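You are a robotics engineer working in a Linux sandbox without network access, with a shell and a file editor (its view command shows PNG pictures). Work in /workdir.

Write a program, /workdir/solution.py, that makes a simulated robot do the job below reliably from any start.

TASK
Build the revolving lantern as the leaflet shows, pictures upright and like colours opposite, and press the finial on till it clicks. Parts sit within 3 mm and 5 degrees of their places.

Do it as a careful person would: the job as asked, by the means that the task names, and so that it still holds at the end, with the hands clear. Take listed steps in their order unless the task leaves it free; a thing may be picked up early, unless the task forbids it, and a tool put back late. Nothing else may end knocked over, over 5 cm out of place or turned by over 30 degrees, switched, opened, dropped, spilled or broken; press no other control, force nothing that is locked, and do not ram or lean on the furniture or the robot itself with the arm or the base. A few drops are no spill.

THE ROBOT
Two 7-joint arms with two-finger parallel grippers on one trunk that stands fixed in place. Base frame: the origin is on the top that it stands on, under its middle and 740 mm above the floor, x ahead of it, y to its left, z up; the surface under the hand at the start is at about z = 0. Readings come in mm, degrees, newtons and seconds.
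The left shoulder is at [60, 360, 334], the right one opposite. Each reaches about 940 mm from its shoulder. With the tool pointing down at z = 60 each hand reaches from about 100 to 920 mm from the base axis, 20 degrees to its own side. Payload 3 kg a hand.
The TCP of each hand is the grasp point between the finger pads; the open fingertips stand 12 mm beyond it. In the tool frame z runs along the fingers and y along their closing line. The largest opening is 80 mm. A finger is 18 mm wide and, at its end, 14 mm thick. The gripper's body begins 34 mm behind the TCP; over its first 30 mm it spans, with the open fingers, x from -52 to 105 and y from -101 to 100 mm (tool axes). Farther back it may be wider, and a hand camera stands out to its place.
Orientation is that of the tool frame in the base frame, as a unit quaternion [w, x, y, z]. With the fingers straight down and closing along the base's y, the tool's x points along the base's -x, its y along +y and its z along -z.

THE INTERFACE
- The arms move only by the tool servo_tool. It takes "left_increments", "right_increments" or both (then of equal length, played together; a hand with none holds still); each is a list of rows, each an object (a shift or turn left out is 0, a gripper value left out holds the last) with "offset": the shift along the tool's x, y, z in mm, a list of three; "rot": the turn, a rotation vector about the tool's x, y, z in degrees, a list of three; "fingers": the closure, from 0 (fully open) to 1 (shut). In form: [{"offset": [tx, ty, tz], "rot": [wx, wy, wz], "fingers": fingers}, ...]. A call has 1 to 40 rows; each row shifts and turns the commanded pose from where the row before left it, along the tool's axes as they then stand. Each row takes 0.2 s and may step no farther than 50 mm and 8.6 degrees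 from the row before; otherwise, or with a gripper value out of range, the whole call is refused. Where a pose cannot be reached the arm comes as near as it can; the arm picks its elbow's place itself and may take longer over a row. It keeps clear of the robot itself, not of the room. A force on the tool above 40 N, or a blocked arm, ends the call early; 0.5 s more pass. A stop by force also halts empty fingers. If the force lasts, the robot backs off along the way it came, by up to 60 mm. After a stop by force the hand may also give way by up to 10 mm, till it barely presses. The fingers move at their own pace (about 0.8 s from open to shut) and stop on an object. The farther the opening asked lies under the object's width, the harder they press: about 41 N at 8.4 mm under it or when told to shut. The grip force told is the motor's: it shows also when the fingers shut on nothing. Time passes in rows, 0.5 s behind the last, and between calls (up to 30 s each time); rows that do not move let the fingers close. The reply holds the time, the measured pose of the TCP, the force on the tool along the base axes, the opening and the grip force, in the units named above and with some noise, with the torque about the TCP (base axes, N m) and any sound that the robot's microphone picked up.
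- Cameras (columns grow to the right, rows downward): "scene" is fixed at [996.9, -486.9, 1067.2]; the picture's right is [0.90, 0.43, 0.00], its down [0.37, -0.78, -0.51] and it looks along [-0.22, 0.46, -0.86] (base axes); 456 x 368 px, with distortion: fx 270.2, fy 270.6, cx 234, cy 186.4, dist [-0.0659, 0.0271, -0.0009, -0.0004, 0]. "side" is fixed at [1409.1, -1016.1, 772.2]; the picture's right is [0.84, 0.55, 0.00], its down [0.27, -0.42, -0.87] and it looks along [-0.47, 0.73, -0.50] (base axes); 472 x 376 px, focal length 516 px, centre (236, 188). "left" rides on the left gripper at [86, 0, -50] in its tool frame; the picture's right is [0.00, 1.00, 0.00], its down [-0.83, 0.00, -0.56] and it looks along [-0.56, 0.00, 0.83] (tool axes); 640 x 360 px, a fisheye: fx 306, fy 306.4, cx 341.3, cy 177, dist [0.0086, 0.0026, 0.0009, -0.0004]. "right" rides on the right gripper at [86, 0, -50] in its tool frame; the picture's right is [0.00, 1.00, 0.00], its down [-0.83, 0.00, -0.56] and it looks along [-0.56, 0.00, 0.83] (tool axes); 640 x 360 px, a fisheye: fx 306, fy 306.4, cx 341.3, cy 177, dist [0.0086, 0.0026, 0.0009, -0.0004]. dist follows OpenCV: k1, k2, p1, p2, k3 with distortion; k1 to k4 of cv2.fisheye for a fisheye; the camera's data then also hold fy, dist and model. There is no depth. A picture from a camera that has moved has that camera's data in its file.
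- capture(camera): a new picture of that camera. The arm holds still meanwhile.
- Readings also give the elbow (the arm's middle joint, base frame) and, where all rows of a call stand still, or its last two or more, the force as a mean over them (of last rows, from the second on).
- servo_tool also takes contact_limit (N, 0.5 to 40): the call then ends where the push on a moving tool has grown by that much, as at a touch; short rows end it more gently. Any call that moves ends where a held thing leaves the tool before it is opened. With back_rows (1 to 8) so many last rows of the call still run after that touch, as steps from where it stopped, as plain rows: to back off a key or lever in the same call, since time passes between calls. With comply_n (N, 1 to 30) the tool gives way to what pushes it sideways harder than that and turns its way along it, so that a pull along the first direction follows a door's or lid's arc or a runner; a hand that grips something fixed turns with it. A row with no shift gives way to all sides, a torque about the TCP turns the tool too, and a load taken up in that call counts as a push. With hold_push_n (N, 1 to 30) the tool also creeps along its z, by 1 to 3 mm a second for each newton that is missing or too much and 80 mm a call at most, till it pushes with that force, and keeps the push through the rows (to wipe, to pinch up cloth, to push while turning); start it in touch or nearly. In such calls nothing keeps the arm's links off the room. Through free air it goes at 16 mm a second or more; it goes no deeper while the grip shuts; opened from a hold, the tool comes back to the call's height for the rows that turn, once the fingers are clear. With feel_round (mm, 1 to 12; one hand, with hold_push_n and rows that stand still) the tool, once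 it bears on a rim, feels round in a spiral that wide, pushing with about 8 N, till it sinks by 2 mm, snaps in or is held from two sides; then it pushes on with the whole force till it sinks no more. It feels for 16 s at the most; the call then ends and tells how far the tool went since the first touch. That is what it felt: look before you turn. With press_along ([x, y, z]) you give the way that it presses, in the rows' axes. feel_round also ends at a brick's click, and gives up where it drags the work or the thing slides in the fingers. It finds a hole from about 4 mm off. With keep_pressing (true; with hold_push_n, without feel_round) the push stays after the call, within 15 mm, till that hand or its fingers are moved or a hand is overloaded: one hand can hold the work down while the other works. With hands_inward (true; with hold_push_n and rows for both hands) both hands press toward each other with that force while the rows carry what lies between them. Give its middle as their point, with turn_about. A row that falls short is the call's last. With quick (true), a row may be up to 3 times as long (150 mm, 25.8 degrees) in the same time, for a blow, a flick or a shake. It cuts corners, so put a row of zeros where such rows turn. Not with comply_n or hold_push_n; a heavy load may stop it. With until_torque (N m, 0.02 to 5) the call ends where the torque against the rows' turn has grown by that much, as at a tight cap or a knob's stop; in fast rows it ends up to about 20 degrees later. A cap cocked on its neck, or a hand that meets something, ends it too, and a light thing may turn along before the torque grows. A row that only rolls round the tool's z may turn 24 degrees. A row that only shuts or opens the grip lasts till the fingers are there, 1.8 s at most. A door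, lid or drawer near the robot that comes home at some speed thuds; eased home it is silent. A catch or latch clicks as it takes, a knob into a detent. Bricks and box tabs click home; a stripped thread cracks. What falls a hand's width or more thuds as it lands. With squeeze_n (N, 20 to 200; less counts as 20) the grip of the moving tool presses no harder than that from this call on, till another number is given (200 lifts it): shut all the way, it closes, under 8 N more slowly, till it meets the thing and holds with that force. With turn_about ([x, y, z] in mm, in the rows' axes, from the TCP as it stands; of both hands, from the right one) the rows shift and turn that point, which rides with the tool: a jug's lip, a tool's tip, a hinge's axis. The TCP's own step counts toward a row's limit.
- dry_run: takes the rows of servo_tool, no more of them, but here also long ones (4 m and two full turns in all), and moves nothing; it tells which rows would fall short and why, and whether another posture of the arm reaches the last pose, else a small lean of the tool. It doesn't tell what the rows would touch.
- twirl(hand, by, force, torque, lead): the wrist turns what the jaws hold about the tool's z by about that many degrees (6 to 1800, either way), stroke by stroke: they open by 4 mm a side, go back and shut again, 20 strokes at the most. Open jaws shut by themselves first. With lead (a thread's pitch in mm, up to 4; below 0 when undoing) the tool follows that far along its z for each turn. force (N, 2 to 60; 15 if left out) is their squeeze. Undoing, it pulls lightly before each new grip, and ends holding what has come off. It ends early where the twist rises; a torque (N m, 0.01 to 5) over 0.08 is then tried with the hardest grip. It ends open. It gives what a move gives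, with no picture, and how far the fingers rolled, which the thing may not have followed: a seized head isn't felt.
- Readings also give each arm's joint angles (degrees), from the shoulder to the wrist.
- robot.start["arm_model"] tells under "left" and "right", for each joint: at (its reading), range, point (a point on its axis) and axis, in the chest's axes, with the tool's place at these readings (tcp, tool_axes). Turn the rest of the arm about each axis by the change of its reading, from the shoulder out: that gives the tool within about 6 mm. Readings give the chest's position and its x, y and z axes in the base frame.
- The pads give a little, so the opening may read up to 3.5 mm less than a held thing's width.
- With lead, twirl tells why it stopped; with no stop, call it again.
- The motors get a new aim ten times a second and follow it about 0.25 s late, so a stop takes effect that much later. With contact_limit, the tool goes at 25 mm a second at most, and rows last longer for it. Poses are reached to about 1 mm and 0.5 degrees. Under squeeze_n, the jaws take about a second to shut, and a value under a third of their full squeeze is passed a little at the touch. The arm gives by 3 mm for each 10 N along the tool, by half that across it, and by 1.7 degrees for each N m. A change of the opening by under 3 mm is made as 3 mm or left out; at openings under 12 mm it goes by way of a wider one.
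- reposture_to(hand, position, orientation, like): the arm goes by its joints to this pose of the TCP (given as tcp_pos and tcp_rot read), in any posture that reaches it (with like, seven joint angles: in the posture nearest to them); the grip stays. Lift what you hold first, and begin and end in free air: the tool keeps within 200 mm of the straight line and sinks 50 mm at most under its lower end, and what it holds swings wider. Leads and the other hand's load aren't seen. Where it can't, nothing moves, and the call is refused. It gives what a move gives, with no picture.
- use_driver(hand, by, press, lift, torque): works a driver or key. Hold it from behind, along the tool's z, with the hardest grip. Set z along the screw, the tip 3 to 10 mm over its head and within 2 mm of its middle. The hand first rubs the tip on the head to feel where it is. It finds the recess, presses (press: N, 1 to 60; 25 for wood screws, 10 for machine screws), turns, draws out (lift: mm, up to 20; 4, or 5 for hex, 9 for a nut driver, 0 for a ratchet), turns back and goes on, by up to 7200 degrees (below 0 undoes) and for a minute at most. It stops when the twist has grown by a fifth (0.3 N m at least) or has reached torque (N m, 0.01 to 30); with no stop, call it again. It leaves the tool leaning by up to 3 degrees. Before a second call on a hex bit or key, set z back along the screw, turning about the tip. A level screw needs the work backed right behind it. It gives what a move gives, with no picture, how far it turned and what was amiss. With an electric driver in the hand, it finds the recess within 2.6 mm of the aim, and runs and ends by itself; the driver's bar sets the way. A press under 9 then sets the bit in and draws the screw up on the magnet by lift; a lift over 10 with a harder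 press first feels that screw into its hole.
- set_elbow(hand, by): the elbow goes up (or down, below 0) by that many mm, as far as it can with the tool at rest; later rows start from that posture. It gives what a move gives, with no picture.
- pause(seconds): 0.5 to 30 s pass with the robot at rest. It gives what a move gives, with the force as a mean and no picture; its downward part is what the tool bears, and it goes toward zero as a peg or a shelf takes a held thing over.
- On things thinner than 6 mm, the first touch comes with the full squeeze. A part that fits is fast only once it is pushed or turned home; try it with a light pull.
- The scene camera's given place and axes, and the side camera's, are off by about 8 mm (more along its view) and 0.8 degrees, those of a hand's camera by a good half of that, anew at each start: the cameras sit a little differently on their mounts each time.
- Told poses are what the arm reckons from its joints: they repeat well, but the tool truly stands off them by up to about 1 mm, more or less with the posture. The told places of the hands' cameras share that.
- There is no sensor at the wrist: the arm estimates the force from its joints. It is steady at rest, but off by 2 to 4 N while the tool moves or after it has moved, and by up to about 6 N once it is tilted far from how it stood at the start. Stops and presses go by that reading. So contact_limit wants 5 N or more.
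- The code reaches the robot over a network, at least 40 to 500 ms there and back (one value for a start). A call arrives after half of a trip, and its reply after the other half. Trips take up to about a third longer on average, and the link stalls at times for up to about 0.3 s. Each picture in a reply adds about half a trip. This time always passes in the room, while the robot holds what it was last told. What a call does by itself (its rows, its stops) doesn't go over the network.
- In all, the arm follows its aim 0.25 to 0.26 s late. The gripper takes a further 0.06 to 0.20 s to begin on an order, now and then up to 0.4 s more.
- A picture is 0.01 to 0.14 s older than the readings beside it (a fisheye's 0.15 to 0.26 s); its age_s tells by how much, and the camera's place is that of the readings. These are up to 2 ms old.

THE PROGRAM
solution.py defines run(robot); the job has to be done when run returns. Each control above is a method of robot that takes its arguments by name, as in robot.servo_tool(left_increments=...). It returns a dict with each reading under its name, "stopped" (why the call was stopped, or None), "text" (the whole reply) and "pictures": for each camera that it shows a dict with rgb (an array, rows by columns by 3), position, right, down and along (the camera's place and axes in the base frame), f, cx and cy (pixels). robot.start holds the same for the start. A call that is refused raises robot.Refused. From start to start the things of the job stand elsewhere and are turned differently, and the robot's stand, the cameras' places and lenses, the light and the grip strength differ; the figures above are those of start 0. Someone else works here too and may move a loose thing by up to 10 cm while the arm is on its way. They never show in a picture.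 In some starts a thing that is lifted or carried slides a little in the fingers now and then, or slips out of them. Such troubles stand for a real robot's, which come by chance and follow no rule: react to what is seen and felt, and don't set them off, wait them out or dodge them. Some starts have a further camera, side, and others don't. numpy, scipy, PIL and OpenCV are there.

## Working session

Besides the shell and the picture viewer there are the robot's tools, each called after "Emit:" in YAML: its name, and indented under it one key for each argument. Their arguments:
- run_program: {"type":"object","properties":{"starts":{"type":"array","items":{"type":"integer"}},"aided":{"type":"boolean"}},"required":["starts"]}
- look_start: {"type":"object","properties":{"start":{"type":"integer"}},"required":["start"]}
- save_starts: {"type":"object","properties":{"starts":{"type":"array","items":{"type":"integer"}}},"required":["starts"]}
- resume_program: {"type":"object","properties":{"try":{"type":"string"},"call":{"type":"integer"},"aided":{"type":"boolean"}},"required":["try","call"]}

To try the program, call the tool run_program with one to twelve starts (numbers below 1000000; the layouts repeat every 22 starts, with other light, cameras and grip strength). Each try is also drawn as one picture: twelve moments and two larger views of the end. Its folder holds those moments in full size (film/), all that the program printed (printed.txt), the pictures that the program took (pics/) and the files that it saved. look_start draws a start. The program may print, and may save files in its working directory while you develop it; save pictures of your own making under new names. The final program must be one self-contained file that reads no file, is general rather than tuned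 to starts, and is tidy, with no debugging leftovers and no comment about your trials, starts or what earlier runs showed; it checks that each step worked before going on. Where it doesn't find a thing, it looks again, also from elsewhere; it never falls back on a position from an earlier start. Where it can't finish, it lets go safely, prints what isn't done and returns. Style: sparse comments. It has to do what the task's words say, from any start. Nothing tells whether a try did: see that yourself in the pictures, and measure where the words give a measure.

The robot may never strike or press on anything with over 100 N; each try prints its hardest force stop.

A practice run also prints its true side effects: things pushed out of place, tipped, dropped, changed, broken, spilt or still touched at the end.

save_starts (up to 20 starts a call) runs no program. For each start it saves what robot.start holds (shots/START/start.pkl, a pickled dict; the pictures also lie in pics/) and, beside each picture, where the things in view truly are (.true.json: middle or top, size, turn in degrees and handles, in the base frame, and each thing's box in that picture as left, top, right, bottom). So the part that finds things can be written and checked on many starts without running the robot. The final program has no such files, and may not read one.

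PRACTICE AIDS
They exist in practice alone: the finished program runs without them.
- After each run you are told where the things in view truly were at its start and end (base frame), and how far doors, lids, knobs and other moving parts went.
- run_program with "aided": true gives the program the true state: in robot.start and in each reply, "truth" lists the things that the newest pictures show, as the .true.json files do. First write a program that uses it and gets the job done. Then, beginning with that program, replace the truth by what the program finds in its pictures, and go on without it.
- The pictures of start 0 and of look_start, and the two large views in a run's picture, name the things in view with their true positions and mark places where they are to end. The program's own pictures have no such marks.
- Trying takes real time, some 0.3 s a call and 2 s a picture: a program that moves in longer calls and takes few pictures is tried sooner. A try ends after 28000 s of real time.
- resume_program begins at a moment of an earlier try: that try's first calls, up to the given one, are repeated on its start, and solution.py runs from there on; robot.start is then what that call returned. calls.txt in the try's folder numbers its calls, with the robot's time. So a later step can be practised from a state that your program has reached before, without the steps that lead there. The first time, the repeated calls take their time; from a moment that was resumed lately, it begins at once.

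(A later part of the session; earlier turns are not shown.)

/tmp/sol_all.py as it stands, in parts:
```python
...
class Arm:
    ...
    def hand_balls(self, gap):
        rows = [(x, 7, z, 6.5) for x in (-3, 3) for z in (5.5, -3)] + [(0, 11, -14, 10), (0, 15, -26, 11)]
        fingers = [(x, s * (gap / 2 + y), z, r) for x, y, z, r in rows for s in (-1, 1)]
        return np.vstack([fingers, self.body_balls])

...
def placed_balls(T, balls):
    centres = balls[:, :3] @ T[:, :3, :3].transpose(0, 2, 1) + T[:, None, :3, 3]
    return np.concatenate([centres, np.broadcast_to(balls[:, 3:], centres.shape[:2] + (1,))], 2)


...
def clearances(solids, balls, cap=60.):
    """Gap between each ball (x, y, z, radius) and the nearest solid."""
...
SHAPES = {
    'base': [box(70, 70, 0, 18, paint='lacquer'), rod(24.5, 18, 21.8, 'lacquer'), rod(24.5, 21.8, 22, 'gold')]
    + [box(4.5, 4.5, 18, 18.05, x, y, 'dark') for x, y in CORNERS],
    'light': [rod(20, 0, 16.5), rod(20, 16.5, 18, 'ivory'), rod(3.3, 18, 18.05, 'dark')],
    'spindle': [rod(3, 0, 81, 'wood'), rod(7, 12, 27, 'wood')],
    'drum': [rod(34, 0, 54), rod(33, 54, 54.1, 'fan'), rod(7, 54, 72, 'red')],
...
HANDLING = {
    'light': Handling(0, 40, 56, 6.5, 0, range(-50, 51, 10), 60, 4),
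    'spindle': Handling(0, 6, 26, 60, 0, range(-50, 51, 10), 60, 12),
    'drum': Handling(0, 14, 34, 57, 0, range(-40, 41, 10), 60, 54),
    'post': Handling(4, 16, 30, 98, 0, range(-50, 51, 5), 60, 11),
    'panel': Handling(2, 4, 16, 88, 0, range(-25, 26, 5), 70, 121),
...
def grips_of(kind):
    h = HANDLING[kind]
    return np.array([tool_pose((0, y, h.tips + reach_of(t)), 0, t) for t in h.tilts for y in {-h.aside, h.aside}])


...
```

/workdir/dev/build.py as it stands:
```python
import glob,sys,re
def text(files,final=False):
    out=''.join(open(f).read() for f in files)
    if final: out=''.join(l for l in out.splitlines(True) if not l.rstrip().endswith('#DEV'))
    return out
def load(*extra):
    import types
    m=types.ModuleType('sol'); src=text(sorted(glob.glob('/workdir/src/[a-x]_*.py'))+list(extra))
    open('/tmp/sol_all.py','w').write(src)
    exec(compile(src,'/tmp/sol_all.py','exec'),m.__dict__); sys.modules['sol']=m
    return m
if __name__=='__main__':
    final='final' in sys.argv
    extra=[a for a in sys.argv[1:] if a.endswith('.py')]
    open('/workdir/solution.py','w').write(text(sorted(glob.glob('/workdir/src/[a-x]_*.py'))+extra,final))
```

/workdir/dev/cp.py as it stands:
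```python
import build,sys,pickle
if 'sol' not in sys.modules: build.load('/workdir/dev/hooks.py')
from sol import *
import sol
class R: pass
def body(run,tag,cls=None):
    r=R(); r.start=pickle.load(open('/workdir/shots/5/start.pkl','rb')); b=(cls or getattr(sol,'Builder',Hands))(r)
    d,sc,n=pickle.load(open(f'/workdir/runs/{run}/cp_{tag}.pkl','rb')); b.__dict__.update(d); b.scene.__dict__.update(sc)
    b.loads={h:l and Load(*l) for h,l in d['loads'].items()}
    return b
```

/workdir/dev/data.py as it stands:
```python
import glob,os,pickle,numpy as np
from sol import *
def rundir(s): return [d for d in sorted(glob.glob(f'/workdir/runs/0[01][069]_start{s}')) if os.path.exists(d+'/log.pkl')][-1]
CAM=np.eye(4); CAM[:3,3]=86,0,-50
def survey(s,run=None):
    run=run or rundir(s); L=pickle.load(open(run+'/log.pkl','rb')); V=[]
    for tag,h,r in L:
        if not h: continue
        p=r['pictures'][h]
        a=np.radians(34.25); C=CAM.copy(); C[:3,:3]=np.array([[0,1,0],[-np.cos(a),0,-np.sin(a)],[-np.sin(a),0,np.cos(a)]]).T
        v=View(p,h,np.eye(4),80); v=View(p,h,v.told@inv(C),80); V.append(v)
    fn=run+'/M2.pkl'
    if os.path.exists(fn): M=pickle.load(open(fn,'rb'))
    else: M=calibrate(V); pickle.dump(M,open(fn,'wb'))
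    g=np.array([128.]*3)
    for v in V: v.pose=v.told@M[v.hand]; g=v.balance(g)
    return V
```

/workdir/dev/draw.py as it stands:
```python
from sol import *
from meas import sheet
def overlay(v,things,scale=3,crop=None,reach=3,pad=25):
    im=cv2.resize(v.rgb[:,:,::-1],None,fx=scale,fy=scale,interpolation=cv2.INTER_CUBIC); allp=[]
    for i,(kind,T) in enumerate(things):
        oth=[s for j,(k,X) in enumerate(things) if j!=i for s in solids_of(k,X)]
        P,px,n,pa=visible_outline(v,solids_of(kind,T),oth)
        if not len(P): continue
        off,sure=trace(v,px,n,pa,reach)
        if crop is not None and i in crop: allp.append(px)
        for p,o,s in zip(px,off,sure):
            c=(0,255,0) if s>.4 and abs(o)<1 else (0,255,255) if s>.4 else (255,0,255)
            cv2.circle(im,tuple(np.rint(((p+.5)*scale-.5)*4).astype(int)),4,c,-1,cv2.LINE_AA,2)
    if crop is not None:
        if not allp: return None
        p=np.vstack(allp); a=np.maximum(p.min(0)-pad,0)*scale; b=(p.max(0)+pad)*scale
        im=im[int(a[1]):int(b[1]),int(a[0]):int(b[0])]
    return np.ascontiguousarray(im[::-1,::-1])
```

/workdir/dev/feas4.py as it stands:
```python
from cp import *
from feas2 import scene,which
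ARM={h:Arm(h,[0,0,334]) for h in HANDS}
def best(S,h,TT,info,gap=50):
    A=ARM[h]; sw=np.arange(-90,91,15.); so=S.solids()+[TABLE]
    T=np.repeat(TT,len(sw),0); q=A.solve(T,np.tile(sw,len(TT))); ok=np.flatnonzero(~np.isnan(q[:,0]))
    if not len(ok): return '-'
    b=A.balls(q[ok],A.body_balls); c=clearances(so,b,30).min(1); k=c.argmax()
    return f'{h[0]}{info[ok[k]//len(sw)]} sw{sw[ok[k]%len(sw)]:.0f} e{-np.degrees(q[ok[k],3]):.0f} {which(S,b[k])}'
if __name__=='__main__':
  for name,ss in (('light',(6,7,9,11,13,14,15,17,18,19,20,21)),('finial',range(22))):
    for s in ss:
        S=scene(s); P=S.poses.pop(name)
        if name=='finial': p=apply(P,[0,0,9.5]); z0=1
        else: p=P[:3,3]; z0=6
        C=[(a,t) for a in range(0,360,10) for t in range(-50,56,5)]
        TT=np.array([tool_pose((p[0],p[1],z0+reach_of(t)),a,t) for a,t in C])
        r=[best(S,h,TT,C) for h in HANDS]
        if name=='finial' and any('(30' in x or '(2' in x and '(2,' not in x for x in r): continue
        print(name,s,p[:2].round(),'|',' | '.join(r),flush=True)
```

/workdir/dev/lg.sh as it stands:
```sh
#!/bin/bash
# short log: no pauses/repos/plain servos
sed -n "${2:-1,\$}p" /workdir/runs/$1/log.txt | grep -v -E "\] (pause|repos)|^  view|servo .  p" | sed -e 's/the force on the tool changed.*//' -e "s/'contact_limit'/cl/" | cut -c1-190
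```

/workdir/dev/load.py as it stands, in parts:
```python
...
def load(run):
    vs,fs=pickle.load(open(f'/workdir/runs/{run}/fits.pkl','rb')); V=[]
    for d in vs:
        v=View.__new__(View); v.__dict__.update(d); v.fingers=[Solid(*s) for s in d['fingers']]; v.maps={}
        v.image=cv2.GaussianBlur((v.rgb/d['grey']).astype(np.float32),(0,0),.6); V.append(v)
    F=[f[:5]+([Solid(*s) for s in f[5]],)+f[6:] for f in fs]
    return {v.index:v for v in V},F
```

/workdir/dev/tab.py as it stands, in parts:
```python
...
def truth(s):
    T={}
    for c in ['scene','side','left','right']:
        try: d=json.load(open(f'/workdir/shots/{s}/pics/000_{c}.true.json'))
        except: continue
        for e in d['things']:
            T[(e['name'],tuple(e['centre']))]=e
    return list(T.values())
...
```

View /workdir/view/v.png

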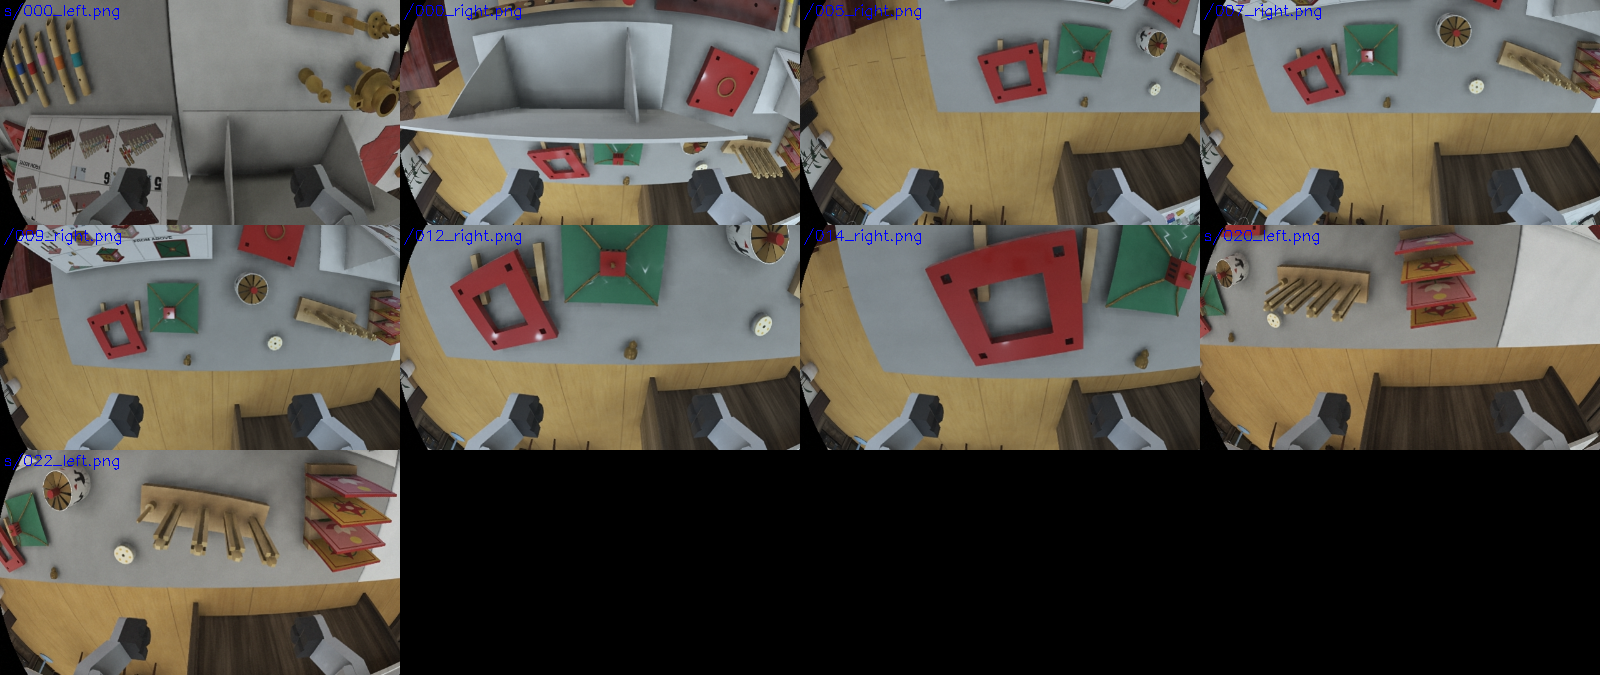

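```bash
cd /workdir; python -c "
import cv2,glob,numpy as np
fs=sorted(glob.glob('runs/005_start0/pics/0[0-9][0-9]_right.png')+glob.glob('runs/005_start0/pics/*left.png'))[2:]
ims=[cv2.resize(cv2.imread(f),(320,180)) for f in fs]
for im,f in zip(ims,fs): cv2.putText(im,f[-14:],(3,15),0,.5,(255,0,0),1)
while len(ims)%5: ims.append(ims[0]*0)
cv2.imwrite('view/v.png',np.vstack([np.hstack(ims[i:i+5]) for i in range(0,len(ims),5)]))"
```

```text
(no output)
```

View /workdir/view/v.png

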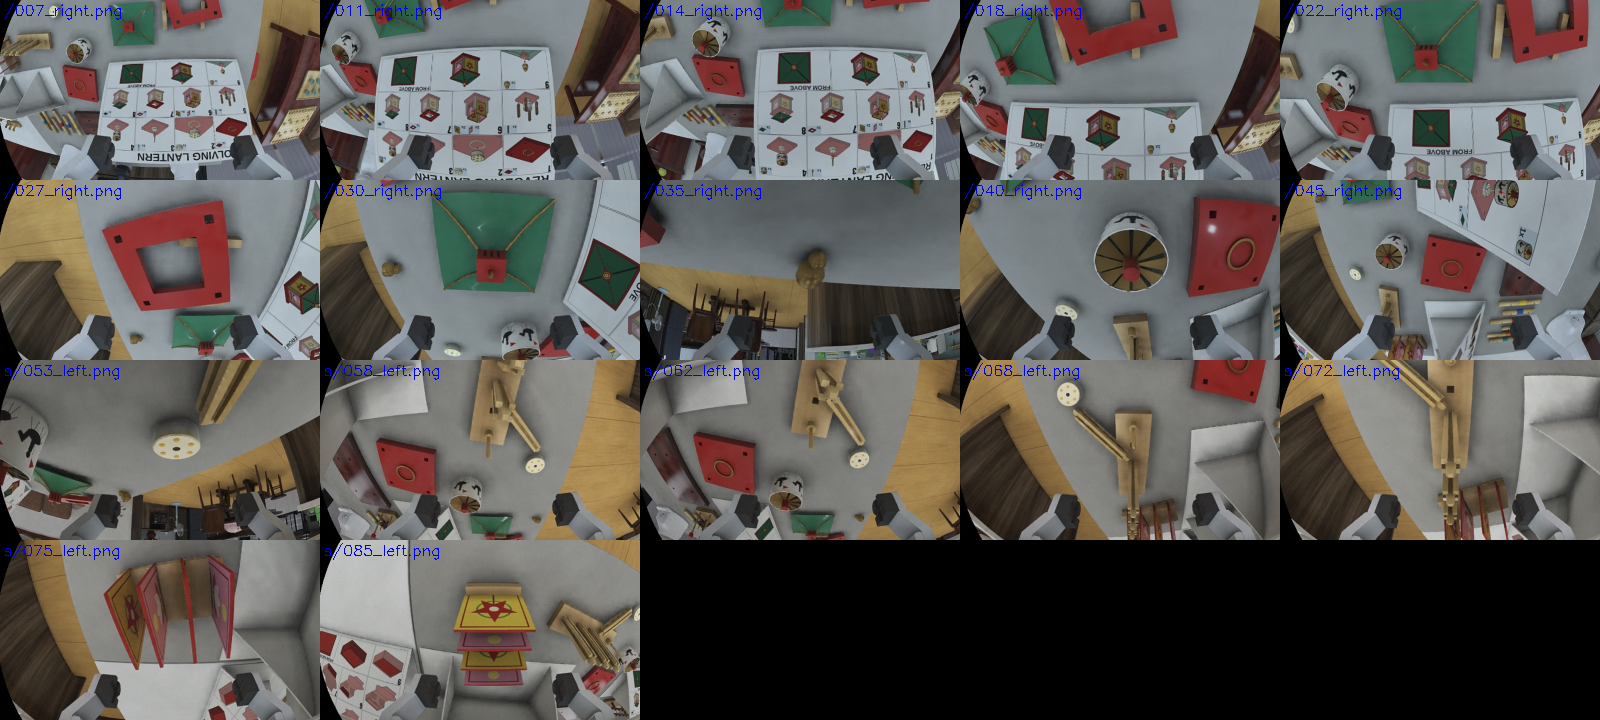

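```bash
cd /workdir; python -c "
import cv2,glob,numpy as np
a=cv2.imread('runs/005_start0/pics/014_right.png')[::-1,::-1][0:290,20:400]
b=cv2.imread('runs/005_start0/pics/007_right.png')[::-1,::-1][0:290,60:440]
cv2.imwrite('view/v.png',cv2.resize(np.hstack([a,b]),None,fx=2.1,fy=2.1,interpolation=cv2.INTER_CUBIC))"; cd dev; python - <<'E'
import json,glob
for s in range(24):
    t=json.load(open(f'/workdir/shots/{s}/pics/000_scene.true.json'))
    L=t if isinstance(t,list) else t.get('things',t)
    if s==0: print(json.dumps(t)[:1500])
    break
E
cat tab.py
```

```text
{"time_s": 0.0, "things": [{"name": "lantern base", "centre": [571.0, 37.0, 11.0], "size": [140.0, 140.0, 22.0], "yaw": 76.0, "tilt": 0, "foot_top_z": [0.0, 22.0], "box": [176, 158, 219, 197]}, {"name": "lantern light", "centre": [854.0, 60.0, 9.0], "size": [40.0, 40.0, 18.0], "yaw": 71.0, "tilt": 0, "foot_top_z": [0.0, 18.0], "box": [252, 192, 262, 201]}, {"name": "spindle", "centre": [762.0, 134.0, 47.0], "size": [14.0, 14.0, 81.0], "yaw": 79.0, "tilt": 0, "foot_top_z": [6.0, 87.0]}, {"name": "paper drum", "centre": [709.0, -18.0, 36.0], "size": [68.0, 68.0, 72.0], "yaw": -92.0, "tilt": 0, "foot_top_z": [0.0, 72.0], "box": [211, 186, 227, 205]}, {"name": "grooved post", "centre": [769.0, 173.0, 73.0], "size": [16.0, 16.0, 132.0], "yaw": 79.0, "tilt": 0, "foot_top_z": [7.0, 139.0], "box": [248, 153, 254, 171]}, {"name": "grooved post", "centre": [777.0, 212.0, 73.0], "size": [16.0, 16.0, 132.0], "yaw": 79.0, "tilt": 0, "foot_top_z": [7.0, 139.0], "box": [253, 147, 259, 165]}, {"name": "grooved post", "centre": [784.0, 252.0, 73.0], "size": [16.0, 16.0, 132.0], "yaw": 79.0, "tilt": 0, "foot_top_z": [7.0, 139.0], "box": [258, 141, 264, 160]}, {"name": "grooved post", "centre": [792.0, 291.0, 73.0], "size":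 [16.0, 16.0, 132.0], "yaw": 79.0, "tilt": 0, "foot_top_z": [7.0, 139.0], "box": [262, 136, 268, 154]}, {"name": "yellow lantern panel", "centre": [813.0, 439.0, 63.0], "size": [96.0, 4.0, 109.0], "yaw": 100.0, "tilt": 2, "foot_top_z": [8.0, 117.0], "box": [277, 112, 284, 141
import json,glob,pickle
def truth(s):
    T={}
    for c in ['scene','side','left','right']:
        try: d=json.load(open(f'/workdir/shots/{s}/pics/000_{c}.true.json'))
        except: continue
        for e in d['things']:
            T[(e['name'],tuple(e['centre']))]=e
    return list(T.values())
if __name__=='__main__':
  names=['lantern base','lantern light','spindle','paper drum','grooved post','yellow lantern panel','pink lantern panel','top frame','lantern roof','finial']
  for n in names:
    print(n)
    for s in range(24):
        print(' ',s,' | '.join(f"{[int(x) for x in e['centre']]} y{e['yaw']:.0f} t{e['tilt']}" for e in truth(s) if e['name']==n), set(tuple(e['size']) for e in truth(s) if e['name']==n) if s<2 else '')
  print(set(e['name'] for s in range(24) for e in truth(s)))
  for s in range(24):
    d=pickle.load(open(f'/workdir/shots/{s}/start.pkl','rb'))
    print(s,d['left_tcp_pos'],d['right_tcp_pos'],d['chest position'])
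```

View /workdir/view/v.png

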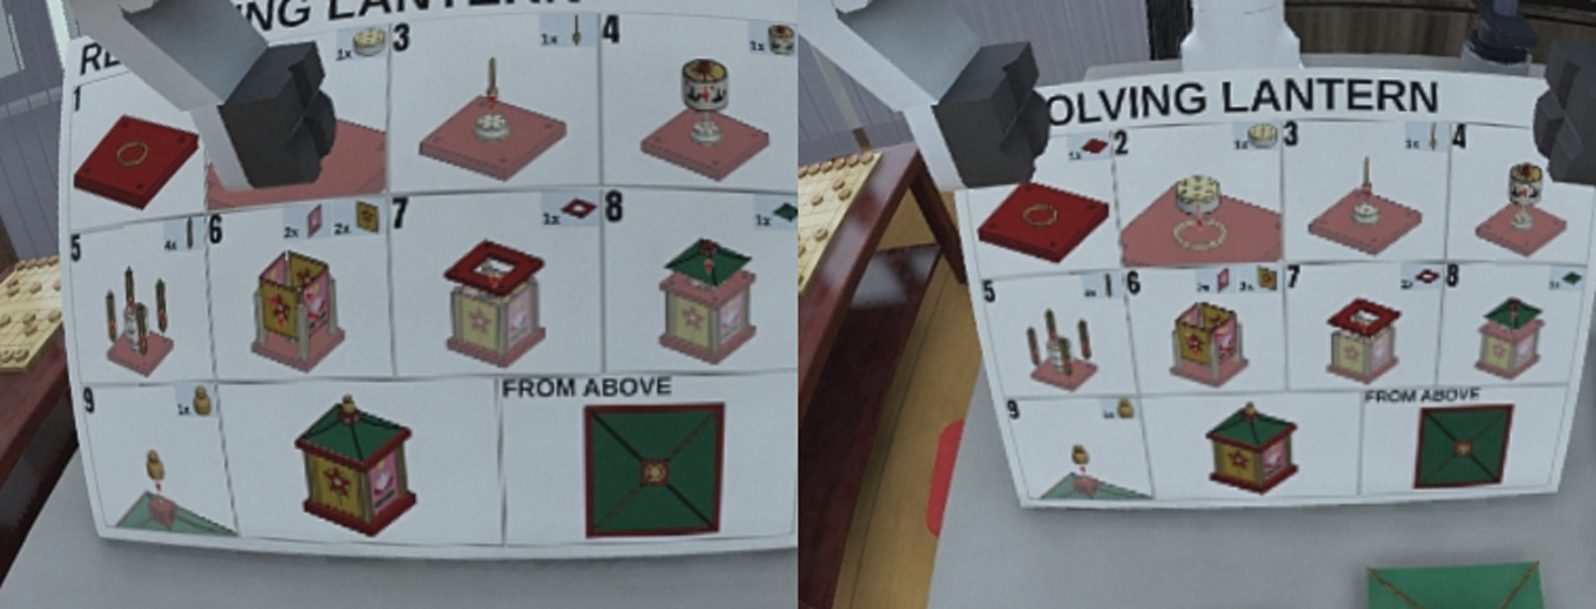

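```bash
cd /workdir/dev; python - <<'E'
from tab import truth
for s in range(24):
    P=sorted([e for e in truth(s) if 'panel' in e['name']],key=lambda e:-e['centre'][0])
    f=[e for e in truth(s) if e['name']=='finial']
    print(s,' '.join(f"{e['name'][0]}:{e['yaw']:.0f}/{e['tilt']}" for e in P), [ (e['yaw'],e['tilt'],e['size']) for e in f])
E
cat ../runs/015_start5/printed.txt | tail -5; ./lg.sh 015_start5 | tail -60
```

```text
0 y:100/2 p:100/2 y:100/2 p:100/2 [(166.0, 109, [21.0, 21.0, 30.0])]
1 y:105/2 p:105/2 y:105/2 p:105/2 [(-27.0, 109, [21.0, 21.0, 30.0])]
2 y:120/2 p:120/2 y:120/2 p:120/2 [(159.0, 109, [21.0, 21.0, 30.0])]
3 y:89/2 p:89/2 y:89/2 p:89/2 [(-19.0, 109, [21.0, 21.0, 30.0])]
4 y:97/2 p:97/2 y:97/2 p:97/2 [(-152.0, 109, [21.0, 21.0, 30.0])]
5 y:80/2 p:80/2 y:80/2 p:80/2 [(-72.0, 109, [21.0, 21.0, 30.0])]
6 y:99/2 p:99/2 y:99/2 p:99/2 [(-146.0, 109, [21.0, 21.0, 30.0])]
7 y:86/2 p:86/2 y:86/2 p:86/2 [(-17.0, 109, [21.0, 21.0, 30.0])]
8 y:92/2 p:92/2 y:92/2 p:92/2 [(131.0, 109, [21.0, 21.0, 30.0])]
9 y:94/2 p:94/2 y:94/2 p:94/2 [(35.0, 109, [21.0, 21.0, 30.0])]
10 y:103/2 p:103/2 y:103/2 p:103/2 [(71.0, 109, [21.0, 21.0, 30.0])]
11 y:90/2 p:90/2 y:90/2 p:90/2 [(-172.0, 109, [21.0, 21.0, 30.0])]
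12 y:77/2 p:77/2 y:77/2 p:77/2 [(126.0, 109, [21.0, 21.0, 30.0])]
13 y:69/2 p:69/2 y:69/2 p:69/2 [(19.0, 109, [21.0, 21.0, 30.0])]
14 y:85/2 p:85/2 y:85/2 p:85/2 [(-35.0, 109, [21.0, 21.0, 30.0])]
15 y:100/2 p:100/2 y:100/2 p:100/2 [(89.0, 109, [21.0, 21.0, 30.0])]
16 y:99/2 p:99/2 y:99/2 p:99/2 [(-133.0, 109, [21.0, 21.0, 30.0])]
17 y:86/2 p:86/2 y:86/2 p:86/2 [(174.0, 109, [21.0, 21.0, 30.0])]
18 y:72/2 p:72/2 y:72/2 p:72/2 [(156.0, 109, [21.0, 21.0, 30.0])]
19 y:85/2 p:85/2 y:85/2 p:85/2 [(-98.0, 109, [21.0, 21.0, 30.0])]
20 y:101/2 p:101/2 y:101/2 p:101/2 [(-118.0, 109, [21.0, 21.0, 30.0])]
21 y:86/2 p:86/2 y:86/2 p:86/2 [(-55.0, 109, [21.0, 21.0, 30.0])]
22 y:100/2 p:100/2 y:100/2 p:100/2 [(166.0, 109, [21.0, 21.0, 30.0])]
23 y:105/2 p:105/2 y:105/2 p:105/2 [(-27.0, 109, [21.0, 21.0, 30.0])]
  fit 25 panel v[8] share 0.89 d[-0.04  0.54  0.62  0.02  3.19 -0.05] at [704.46 -10.56  21.03] yaw -171.1 lean 2.4
  fit 26 lantern v[8] share 0.36 d[ 0.2  -0.24 -0.19  0.17 -0.16 -0.42] at [716.2  -61.59  -1.19] yaw 8.7 lean 0.0
  [322 548.7] servo l {cl: 6} p[707.2  -9.1 119. ] F[-0.2 -0.2  1. ] M[ 0.17  0.02 -0.14] g4.0 stopped in row 5 (left hand): 
   SHORT panel#0 1.2023336683233623 [-0.32  0.48]
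  fit 27 panel v[9] share 0.74 d[-0.    0.42  0.02  0.01  0.02  0.06] at [708.02  -9.33  18.07] yaw -171.6 lean 0.2
  fit 28 panel v[9] share 0.88 d[ 0.03  0.48 -0.13 -0.    2.82  0.14] at [703.12 -10.    18.3 ] yaw -171.7 lean 2.7
  fit 29 lantern v[9] share 0.75 d[ 0.71  0.24 -0.31 -0.17  0.19  0.4 ] at [716.87 -61.24  -1.5 ] yaw 9.1 lean 0.2
  fit 30 panel v[10] share 0.96 d[ 0.    0.02  0.   -0.25  0.   -0.12] at [708.5   -8.88  16.37] yaw -171.0 lean 0.2
== panel0 call 327 t 555.1
PLANS [('frame', 'right', np.float64(0.88))] 0.2
JOB frame right 0.8840043885442908 grip [ -52.5     0.     13.5   127.28 -127.28    0.  ] tilt 0.0 seat [  0.   0. 128.]
  fit 31 frame v[11] share 0.74 d[-0.38  2.18 -0.24 -0.03 -0.63 -0.05] at [ 798.46 -455.88   11.79] yaw 33.1 lean 0.5
  [335 569.6] servo r {cl: 8} p[ 754.4 -484.4   25.3] F[-0.5  0.6  0.3] M[-0.06  0.1   0.15] g51.9  
== held_frame call 338 t 574.8
  fit 32 frame v[12] share 0.61 d[ 0.94 -0.18  0.06  0.41 -0.24  0.  ] at [717.37 -62.8  167.56] yaw 9.0 lean 0.5
  fit 33 frame v[12] share 0.60 d[-2.13 -0.35 -0.21  0.23 -0.27  0.05] at [717.02 -59.78 167.65] yaw 9.0 lean 0.4
  fit 34 lantern v[12] share 0.79 d[-0.9   0.27  0.67  0.08 -0.19  0.  ] at [715.93 -61.12  -0.82] yaw 9.1 lean 0.1
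  fit 35 frame v[13] share 0.58 d[ 0.91 -0.1   0.58  0.38 -0.21  0.  ] at [716.29 -60.98 144.64] yaw 9.0 lean 0.1
  fit 36 frame v[13] share 0.63 d[-2.26 -0.15  0.7   0.39 -0.21  0.08] at [715.86 -57.9  144.54] yaw 8.9 lean 0.1
  fit 37 lantern v[13] share 0.76 d[ 0.1   0.01  0.09  0.09 -0.12 -0.02] at [716.03 -61.09  -0.73] yaw 9.1 lean 0.1
  [347 589.5] servo r {cl: 6} p[663.4 -68.5 141.2] F[-1.1 -0.2 -0.1] M[ 0.02 -0.06  0.06] g33.2 stopped in row 7 (right hand): 
   SHORT frame -0.12103004215558144 [-0.22  0.09]
  fit 38 frame v[14] share 0.59 d[ 0.85 -0.07  0.38  0.41 -0.21  0.04] at [715.79 -60.92 128.27] yaw 9.2 lean 0.7
  fit 39 frame v[14] share 0.62 d[-2.24 -0.15  0.35  0.35 -0.32  0.13] at [715.37 -57.92 128.24] yaw 9.1 lean 0.6
  fit 40 lantern v[14] share 0.83 d[ 0.09  0.68  0.67  0.23 -0.05  0.09] at [716.01 -60.41  -0.06] yaw 9.2 lean 0.3
  fit 41 frame v[15] share 0.71 d[ 0.46  1.21 -0.56 -0.49 -0.34  0.03] at [715.96 -59.78 127.39] yaw 9.2 lean 0.6
== frame call 352 t 596.2
PLANS [('roof', 'right', np.float64(0.92))] 0.2
JOB roof right 0.9157224850962032 grip [   0.      0.     49.    127.28 -127.28    0.  ] tilt 0.0 seat [  0.   0. 130.]
  fit 42 roof v[16] share 0.83 d[-0.32  0.36  0.   -0.   -0.   -0.03] at [ 820.67 -244.61    0.  ] yaw 33.2 lean 0.0
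  [360 607.1] servo r {cl: 8} p[ 820.6 -244.6   49. ] F[ 0.5  1.2 -0.6] M[-0.05  0.08  0.01] g46.2  
== held_roof call 363 t 611.9
  fit 43 roof v[17] share 0.78 d[-0.13  0.16 -0.81 -0.02  0.02 -0.06] at [715.25 -61.1  170.6 ] yaw 9.5 lean 0.3
  fit 44 roof v[17] share 0.79 d[-0.05  0.16 -0.89 -0.02 -0.04 -0.06] at [715.25 -61.13 170.69] yaw 9.5 lean 0.3
  fit 45 lantern v[17] share 0.59 d[-0.    0.64  0.26 -0.04  0.1   0.13] at [715.9  -59.78   0.21] yaw 9.3 lean 0.2
  fit 46 roof v[18] share 0.77 d[-0.51  0.02 -0.92  0.01  0.02 -0.04] at [715.54 -59.93 147.52] yaw 9.0 lean 0.5
  fit 47 roof v[18] share 0.77 d[-0.46  0.02 -0.99  0.   -0.01 -0.04] at [715.54 -59.95 147.59] yaw 9.0 lean 0.5
  fit 48 lantern v[18] share 0.58 d[ 0.08  0.1   0.04 -0.06  0.07 -0.08] at [715.97 -59.67   0.25] yaw 9.2 lean 0.2
  [372 624.8] servo r {cl: 6} p[716.2 -60.5 180.5] F[ 0.  -0.1  0.1] M[0.07 0.06 0.09] g26.0 stopped in row 7 (right hand): 
   SHORT roof 2.670947383718044 [ 0.29 -0.06]
  fit 49 roof v[19] share 0.81 d[-0.49  0.15 -1.13  0.12  0.14 -0.03] at [716.2  -60.19 133.13] yaw 9.4 lean 0.0
  fit 50 roof v[19] share 0.81 d[-0.42  0.16 -1.2   0.12  0.09 -0.03] at [716.2  -60.22 133.2 ] yaw 9.4 lean 0.0
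  fit 51 lantern v[19] share 0.72 d[ 0.17  0.17 -0.3  -0.39 -0.    0.05] at [716.11 -59.48  -0.05] yaw 9.3 lean 0.2
  [376 629.8] servo r {cl: 6} p[716.3 -59.3 180.6] F[0.  0.8 0.6] M[-0.26  0.07  0.08] g26.0 stopped in row 4 (right hand): 
   SHORT roof 3.2820042381072767 [ 0.33 -0.28]
  fit 52 roof v[20] share 0.80 d[-0.32  0.02 -1.09  0.05  0.08 -0.01] at [716.46 -59.26 133.19] yaw 9.5 lean 0.0
  fit 53 roof v[20] share 0.80 d[-0.25  0.02 -1.17  0.05  0.04 -0.01] at [716.47 -59.29 133.27] yaw 9.5 lean 0.0
  fit 54 lantern v[20] share 0.64 d[ 0.4   0.67  0.16 -0.03  0.04  0.21] at [716.39 -58.75   0.11] yaw 9.5 lean 0.3
  [380 634.8] servo r {cl: 6} p[716.5 -57.3 181.1] F[-1.4 -0.4  0.7] M[ 0.19 -0.07 -0.03] g26.0 stopped in row 4 (right hand): 
   SHORT roof 3.583396377257799 [0.3  0.72]
  fit 55 roof v[21] share 0.79 d[-0.36  0.16 -0.92  0.09  0.05 -0.01] at [716.57 -57.48 133.52] yaw 9.5 lean 0.3
  fit 56 roof v[21] share 0.79 d[-0.31  0.17 -0.97  0.1   0.02 -0.01] at [716.57 -57.51 133.57] yaw 9.5 lean 0.3
  fit 57 lantern v[21] share 0.66 d[-0.14  1.98  0.25  0.15 -0.07  0.  ] at [715.93 -56.82   0.35] yaw 9.5 lean 0.1
  [384 640.0] servo r {cl: 6} p[716.3 -57.9 180.8] F[-0.6 -0.5  0.5] M[-0.15  0.02 -0.03] g26.0 stopped in row 4 (right hand): 
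   SHORT roof 2.870054097341921 [ 0.54 -1.29]
  fit 58 roof v[22] share 0.78 d[-0.24  0.1  -0.91  0.08  0.07 -0.08] at [716.22 -56.93 133.41] yaw 9.5 lean 0.1
  fit 59 roof v[22] share 0.79 d[-0.19  0.1  -0.97  0.08  0.04 -0.07] at [716.23 -56.96 133.47] yaw 9.5 lean 0.1
  fit 60 lantern v[22] share 0.63 d[ 0.21  0.8   0.25  0.09 -0.01 -0.02] at [716.01 -56.     0.6 ] yaw 9.5 lean 0.1
  fit 61 roof v[23] share 0.69 d[-0.19 -4.26  0.    0.   -0.   -0.61] at [716.4 -60.2 130.6] yaw 8.9 lean 0.1
== roof call 390 t 647.7
```

```bash
cd /workdir/dev; time python det3.py 2>&1 | tail -32
```

```text
0 2 base 0.76 0.83 | frame 0.91 0.95 | roof 0.61 0.76 | post  0.81 0.93 | panel 0.57 0.89 | drum 0.77 0.94 | light 0.67 0.74 | finia 0.71 0.92 [ 0.3 -0.7  1.4  0.  -0.  -0. ] [ 0.1 -0.1  1.6 -0.  -0.  -0. ] 16s
1 2 base 0.73 0.81 | frame 0.77 0.83 | roof 0.64 0.70 | post  0.60 0.72 | panel 0.50 0.73 | drum 0.95 0.82 | light 0.59 0.65 | finia 0.70 0.86 [ 0.3 -0.3 -0.6 -0.  -0.   0.1] [-0.1  0.5 -0.8 -0.  -0.  -0.1] 13s
2 2 base 0.69 0.77 | frame 0.71 0.79 | roof 0.60 0.66 | post  0.74 0.88 | panel 0.46 0.74 | drum 0.85 0.77 | light 0.60 0.65 | finia 0.61 0.69 [-0.3 -0.4 -0.5 -0.   0.  -0. ] [-0.1  0.1  0.  -0.  -0.  -0. ] 14s
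3 2 base 0.50 0.75 | frame 0.83 0.83 | roof 0.45 0.70 | post  0.50 0.84 | panel 0.33 0.78 | drum 0.64 0.70 | light 0.47 0.62 | finia 0.57 0.75 [ 0.2  0.8 -2.2 -0.  -0.  -0.1] [-0.7  1.8 -2.  -0.   0.   0. ] 16s
4 2 base 0.74 0.81 | frame 0.83 0.89 | roof 0.69 0.77 | post  0.68 0.83 | panel 0.48 0.73 | drum 0.89 0.84 | light 0.64 0.70 | finia 0.77 0.93 [-0.1  0.3 -0.6 -0.   0.  -0. ] [-0.5  0.1 -0.6  0.  -0.   0.1] 15s
5 2 base 0.77 0.85 | frame 0.87 0.91 | roof 0.70 0.77 | post  0.74 0.93 | panel 0.52 0.87 | drum 1.01 0.95 | light 0.65 0.73 | finia 0.78 0.90 [ 0.3  0.5 -0.9 -0.  -0.  -0. ] [ 0.6  0.6  0.2 -0.  -0.   0. ] 14s
6 2 base 0.74 0.79 | frame 0.82 0.90 | roof 0.69 0.75 | post  0.69 0.87 | panel 0.46 0.71 | drum 0.84 0.80 | light 0.62 0.67 | finia 0.72 0.84 [ 0.3 -0.4 -0.6 -0.  -0.   0. ] [0.3 0.4 0.7 0.  0.  0.1] 12s
7 2 base 0.74 0.82 | frame 0.76 0.77 | roof 0.63 0.76 | post  0.68 0.92 | panel 0.46 0.85 | drum 0.50 0.64 | light 0.56 0.68 | finia 0.70 0.85 [ 0.1  0.1 -1.6 -0.   0.   0. ] [ 0.9  0.5 -1.5 -0.  -0.   0.1] 11s
8 2 base 0.67 0.74 | frame 0.74 0.85 | roof 0.61 0.67 | post  0.78 0.90 | panel 0.47 0.82 | drum 0.85 0.81 | light 0.61 0.65 | finia 0.75 0.81 [ 0.6 -0.1  0.3 -0.  -0.  -0. ] [-0.  -0.2  0.5 -0.   0.1  0. ] 14s
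9 2 base 0.73 0.81 | frame 0.86 0.92 | roof 0.67 0.77 | post  0.78 0.92 | panel 0.58 0.89 | drum 0.90 0.84 | light 0.61 0.72 | finia 0.83 0.89 [ 0.2  0.  -0.3 -0.  -0.   0. ] [-0.4  0.2  0.7  0.   0.   0. ] 13s
10 2 base 0.63 0.81 | frame 0.82 0.93 | roof 0.64 0.79 | post  0.64 0.90 | panel 0.49 0.86 | drum 0.94 0.90 | light 0.53 0.67 | finia 0.72 0.92 [ 0.1  0.8 -2.4 -0.   0.  -0. ] [ 0.6  0.9 -1.5 -0.  -0.  -0. ] 13s
11 2 base 0.66 0.78 | frame 0.78 0.91 | roof 0.69 0.76 | post  0.63 0.89 | panel 0.47 0.78 | drum 0.77 0.80 | light 0.56 0.67 | finia 0.68 0.77 [ 0.2  0.7 -1.7 -0.  -0.   0. ] [ 0.   0.8 -0.2 -0.  -0.   0. ] 16s
12 2 base 0.72 0.80 | frame 0.91 0.95 | roof 0.71 0.78 | post  0.79 0.92 | panel 0.56 0.86 | drum 1.02 0.95 | light 0.73 0.76 | finia 0.83 0.93 [ 0.3  0.1 -0.4  0.  -0.1  0.1] [ 0.1 -0.1  0.3  0.   0.   0. ] 16s
13 2 base 0.78 0.84 | frame 0.86 0.95 | roof 0.70 0.78 | post  0.76 0.92 | panel 0.57 0.85 | drum 0.94 0.91 | light 0.65 0.71 | finia 0.79 0.91 [ 0.2 -0.4  0.9 -0.  -0.  -0.1] [-0.2  0.1  0.6  0.   0.  -0. ] 15s
14 2 base 0.76 0.83 | frame 0.83 0.92 | roof 0.68 0.74 | post  0.71 0.90 | panel 0.56 0.84 | drum 0.78 0.79 | light 0.61 0.68 | finia 0.75 0.86 [ 0.4 -0.5  0.1 -0.  -0.  -0. ] [ 0.5 -0.2 -0.2 -0.   0.  -0.1] 12s
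15 2 base 0.77 0.83 | frame 0.83 0.90 | roof 0.63 0.74 | post  0.76 0.89 | panel 0.48 0.76 | drum 0.72 0.74 | light 0.61 0.65 | finia 0.76 0.84 [ 0.4 -0.5  1.  -0.  -0.   0. ] [ 0.2  0.   0.8  0.  -0.   0.1] 10s
16 2 base 0.70 0.78 | frame 0.78 0.83 | roof 0.69 0.73 | post  0.72 0.90 | panel 0.47 0.81 | drum 0.96 0.90 | light 0.62 0.66 | finia 0.78 0.83 [ 0.5 -0.3 -0.5 -0.  -0.  -0. ] [ 0.2  0.8 -1.2  0.   0.   0. ] 11s
17 2 base 0.57 0.73 | frame 0.76 0.85 | roof 0.58 0.72 | post  0.54 0.79 | panel 0.41 0.78 | drum 0.66 0.74 | light 0.57 0.62 | finia 0.62 0.79 [ 0.4  0.6 -0.5 -0.1  0.  -0. ] [-0.3  0.8 -2.  -0.  -0.  -0. ] 14s
18 2 base 0.63 0.79 | frame 0.87 0.92 | roof 0.58 0.73 | post  0.70 0.84 | panel 0.45 0.75 | drum 0.69 0.78 | light 0.53 0.61 | finia 0.59 0.77 [ 0.3 -0.4  0.9  0.  -0.   0. ] [ 0.5 -0.7  2.2  0.  -0.   0. ] 13s
19 2 base 0.75 0.84 | frame 0.87 0.95 | roof 0.65 0.76 | post  0.79 0.93 | panel 0.62 0.92 | drum 0.95 0.94 | light 0.66 0.72 | finia 0.83 0.93 [ 0.2 -0.4  1.   0.  -0.   0.1] [ 0.5 -0.3 -0.   0.   0.   0. ] 11s
20 2 base 0.66 0.77 | frame 0.77 0.87 | roof 0.59 0.69 | post  0.72 0.92 | panel 0.44 0.79 | drum 0.75 0.74 | light 0.56 0.63 | finia 0.67 0.68 [ 0.1  0.7 -1.9 -0.  -0.   0. ] [ 0.5  0.4 -0.9 -0.  -0.  -0. ] 11s
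21 2 base 0.66 0.77 | frame 0.85 0.93 | roof 0.70 0.79 | post  0.71 0.86 | panel 0.54 0.80 | drum 0.61 0.63 | light 0.54 0.64 | finia 0.75 0.87 [ 0.2  0.4 -1.2 -0.  -0.   0. ] [ 0.3  0.1 -2.4 -0.   0.   0. ] 14s
base [ 0.2  -0.   -0.    0.05] [0.89 0.84 0.   0.29] [2.5 2.5 0.  0.5]
frame [ 0.03 -0.52 -0.41 -0.08] [1.02 1.06 0.69 0.38] [2.5 2.3 2.7 0.7]
roof [ 0.19 -0.06  0.   -0.02] [0.93 0.93 0.   0.26] [2.9 1.9 0.  0.4]
post stand [ 0.24  0.04 -0.   -0.04] [0.73 0.78 0.   0.24] [2.5 1.5 0.  0.5]
panel stand [-0.88 -0.08 -0.    0.08] [0.74 1.07 0.   0.25] [2.  3.4 0.  0.6]
drum [0.29 0.23 0.   0.  ] [0.88 0.96 0.   0.  ] [2.2 2.7 0.  0. ]
light [ 0.34  0.03 -0.   -0.  ] [0.85 0.63 0.   0.  ] [2.3 1.4 0.  0. ]
finial [ 0.38  0.07 -0.29 -0.25] [1.43 1.53 0.   1.13] [2.7 3.  0.3 2.1]
real	4m56.767s
user	5m3.887s
sys	0m2.556s
```

```bash
cd /workdir/dev; time python feas4.py
```

```text
light 6 [858. -21.] | r(40, 50) sw60 e49 (-10, 'leaflet#1', 7) | l(340, 40) sw-15 e38 (18, 'finial', 18)
light 7 [890. 125.] | - | l(130, -35) sw-30 e39 (-15, 'leaflet#1', 9)
light 9 [892. 447.] | - | l(0, 20) sw-15 e53 (-12, 'panel#0', 82)
light 11 [889. 178.] | - | l(20, 30) sw-60 e48 (4, 'drum', 31)
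light 13 [845. 192.] | - | l(270, 15) sw0 e39 (7, 'leaflet#1', 9)
light 14 [899. 126.] | - | l(150, -30) sw-15 e35 (-32, 'post#2', 15)
light 15 [820.   7.] | r(10, 20) sw-45 e42 (0, 'post#0', 82) | l(330, 15) sw-30 e40 (8, 'post#0', 82)
light 17 [885. 165.] | - | l(20, 25) sw-60 e42 (7, 'post#0', 15)
light 18 [884. 263.] | - | l(300, 25) sw0 e45 (7, 'leaflet#0', 7)
light 19 [917. 143.] | - | l(350, 40) sw-15 e37 (-6, 'spindle', 15)
light 20 [880. -51.] | r(0, 40) sw45 e41 (-14, 'leaflet#0', 7) | -
light 21 [850.   9.] | r(0, 45) sw45 e48 (-11, 'leaflet#0', 7) | l(330, 25) sw-15 e35 (19, 'base', 70)
finial 0 [ 912. -175.] | r(0, 35) sw0 e44 (-23, 'leaflet#1', 6) | -
finial 2 [ 819. -170.] | r(100, -5) sw-15 e49 (32, 'base', 34) | -
finial 5 [852. -21.] | r(10, 25) sw30 e37 (16, 'base', 68) | l(330, 35) sw0 e37 (10, 'base', 70)
finial 6 [867.  91.] | - | l(340, 20) sw-45 e37 (34, 'light', 43)
finial 9 [ 898. -179.] | r(0, 30) sw0 e51 (-5, 'leaflet#1', 7) | -
finial 10 [ 897. -244.] | r(350, 25) sw-15 e51 (4, 'leaflet#0', 7) | -
finial 12 [881.  82.] | - | l(0, 30) sw-30 e39 (-7, 'drum', 63)
finial 14 [ 875. -135.] | r(10, 20) sw60 e42 (16, 'leaflet#1', 7) | -
finial 18 [896. 158.] | - | l(10, 40) sw-45 e52 (-9, 'post#0', 17)
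finial 19 [872. -38.] | r(10, 35) sw45 e39 (-15, 'leaflet#1', 14) | -
finial 20 [893. 231.] | - | l(130, -25) sw-15 e41 (-7, 'post#3', 15)
real	0m18.866s
user	0m30.285s
sys	0m0.780s
```

```bash
cd /workdir/dev; grep -m3 -A3 "stopped in row" ../runs/015_start5/text.txt | head -30; cat ../runs/014_start5/text.txt ../runs/015_start5/text.txt ../runs/013_start5/text.txt | grep -i -E "sound|heard|click|thud" | head; python - <<'E'
from cp import *
print(list(pickle.load(open('/workdir/shots/5/start.pkl','rb')).keys()))
A=Arm('right',[0,0,334])
for k,h in HANDLING.items():
    G=grips_of(k); c=clearances(SHAPES[k],placed_balls(G,A.hand_balls(h.opening)))
    print(k,list(h.tilts)[0],c[:,:12].min(1).round(),c[:,12:].min(1).round())
E
```

```text
stopped in row 3 (left hand): the force on the tool changed by as much as was asked; the commanded pose now lies on the row's line, as far along as the tool got
295 time_s: 501.2
left_tcp_pos: [663.7, -70.3, 118.5]
left_tcp_rot: [-0.001, 0.647, 0.763, 0.001]
--
stopped in row 4 (left hand): the force on the tool changed by as much as was asked; the commanded pose now lies on the row's line, as far along as the tool got
319 time_s: 544.9
left_tcp_pos: [708.1, -10.1, 122.5]
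left_tcp_rot: [-0.038, -0.077, 0.996, -0.005]
--
stopped in row 5 (left hand): the force on the tool changed by as much as was asked; the commanded pose now lies on the row's line, as far along as the tool got
323 time_s: 550.0
left_tcp_pos: [707.1, -9.3, 119.0]
left_tcp_rot: [-0.043, -0.073, 0.996, -0.006]
['stopped', 'text', 'time_s', 'left_tcp_pos', 'left_tcp_rot', 'left_ft_force', 'left_moment', 'left_finger_gap', 'left_gripper_force', 'left_joint angles', 'left_elbow', 'right_tcp_pos', 'right_tcp_rot', 'right_ft_force', 'right_moment', 'right_finger_gap', 'right_gripper_force', 'right_joint angles', 'right_elbow', 'chest position', 'chest axes', 'pictures', 'arm_model']
light -50 [9. 9. 9. 9. 9. 9. 9. 9. 9. 9. 9.] [18. 21. 25. 28. 30. 32. 30. 28. 25. 21. 18.]
spindle -50 [11. 11. 11. 11. 11. 11. 11. 11. 11. 11. 11.] [25. 26. 26. 25. 24. 23. 24. 25. 26. 26. 25.]
drum -40 [5. 5. 5. 4. 3. 4. 5. 5. 5.] [27. 28. 28. 28. 28. 28. 28. 28. 27.]
post -50 [8. 8. 8. 8. 8. 8. 8. 8. 8. 8. 8. 8. 8. 8. 8. 8. 8. 8. 8. 8. 8.] [16. 15. 15. 14. 13. 13. 12. 12. 12. 11. 10. 11. 12. 12. 12. 13. 13. 14. 15. 15. 16.]
panel -25 [6. 6. 6. 6. 6. 6. 6. 6. 6. 6. 6.] [16. 18. 19. 21. 22. 22. 22. 21. 19. 17. 14.]
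frame -40 [10. 10. 10. 10. 10. 10. 10. 10. 10. 10. 10. 10. 10. 10. 10. 10. 10. 10.] [17. 17. 20. 20. 27. 27. 31. 31. 32. 32. 31. 31. 25. 25. 15. 15.  4.  4.]
roof -50 [10. 10. 10. 10.  9.  8.  9. 10. 10. 10. 10.] [20. 22. 23. 22. 21. 20. 21. 22. 23. 22. 20.]
```

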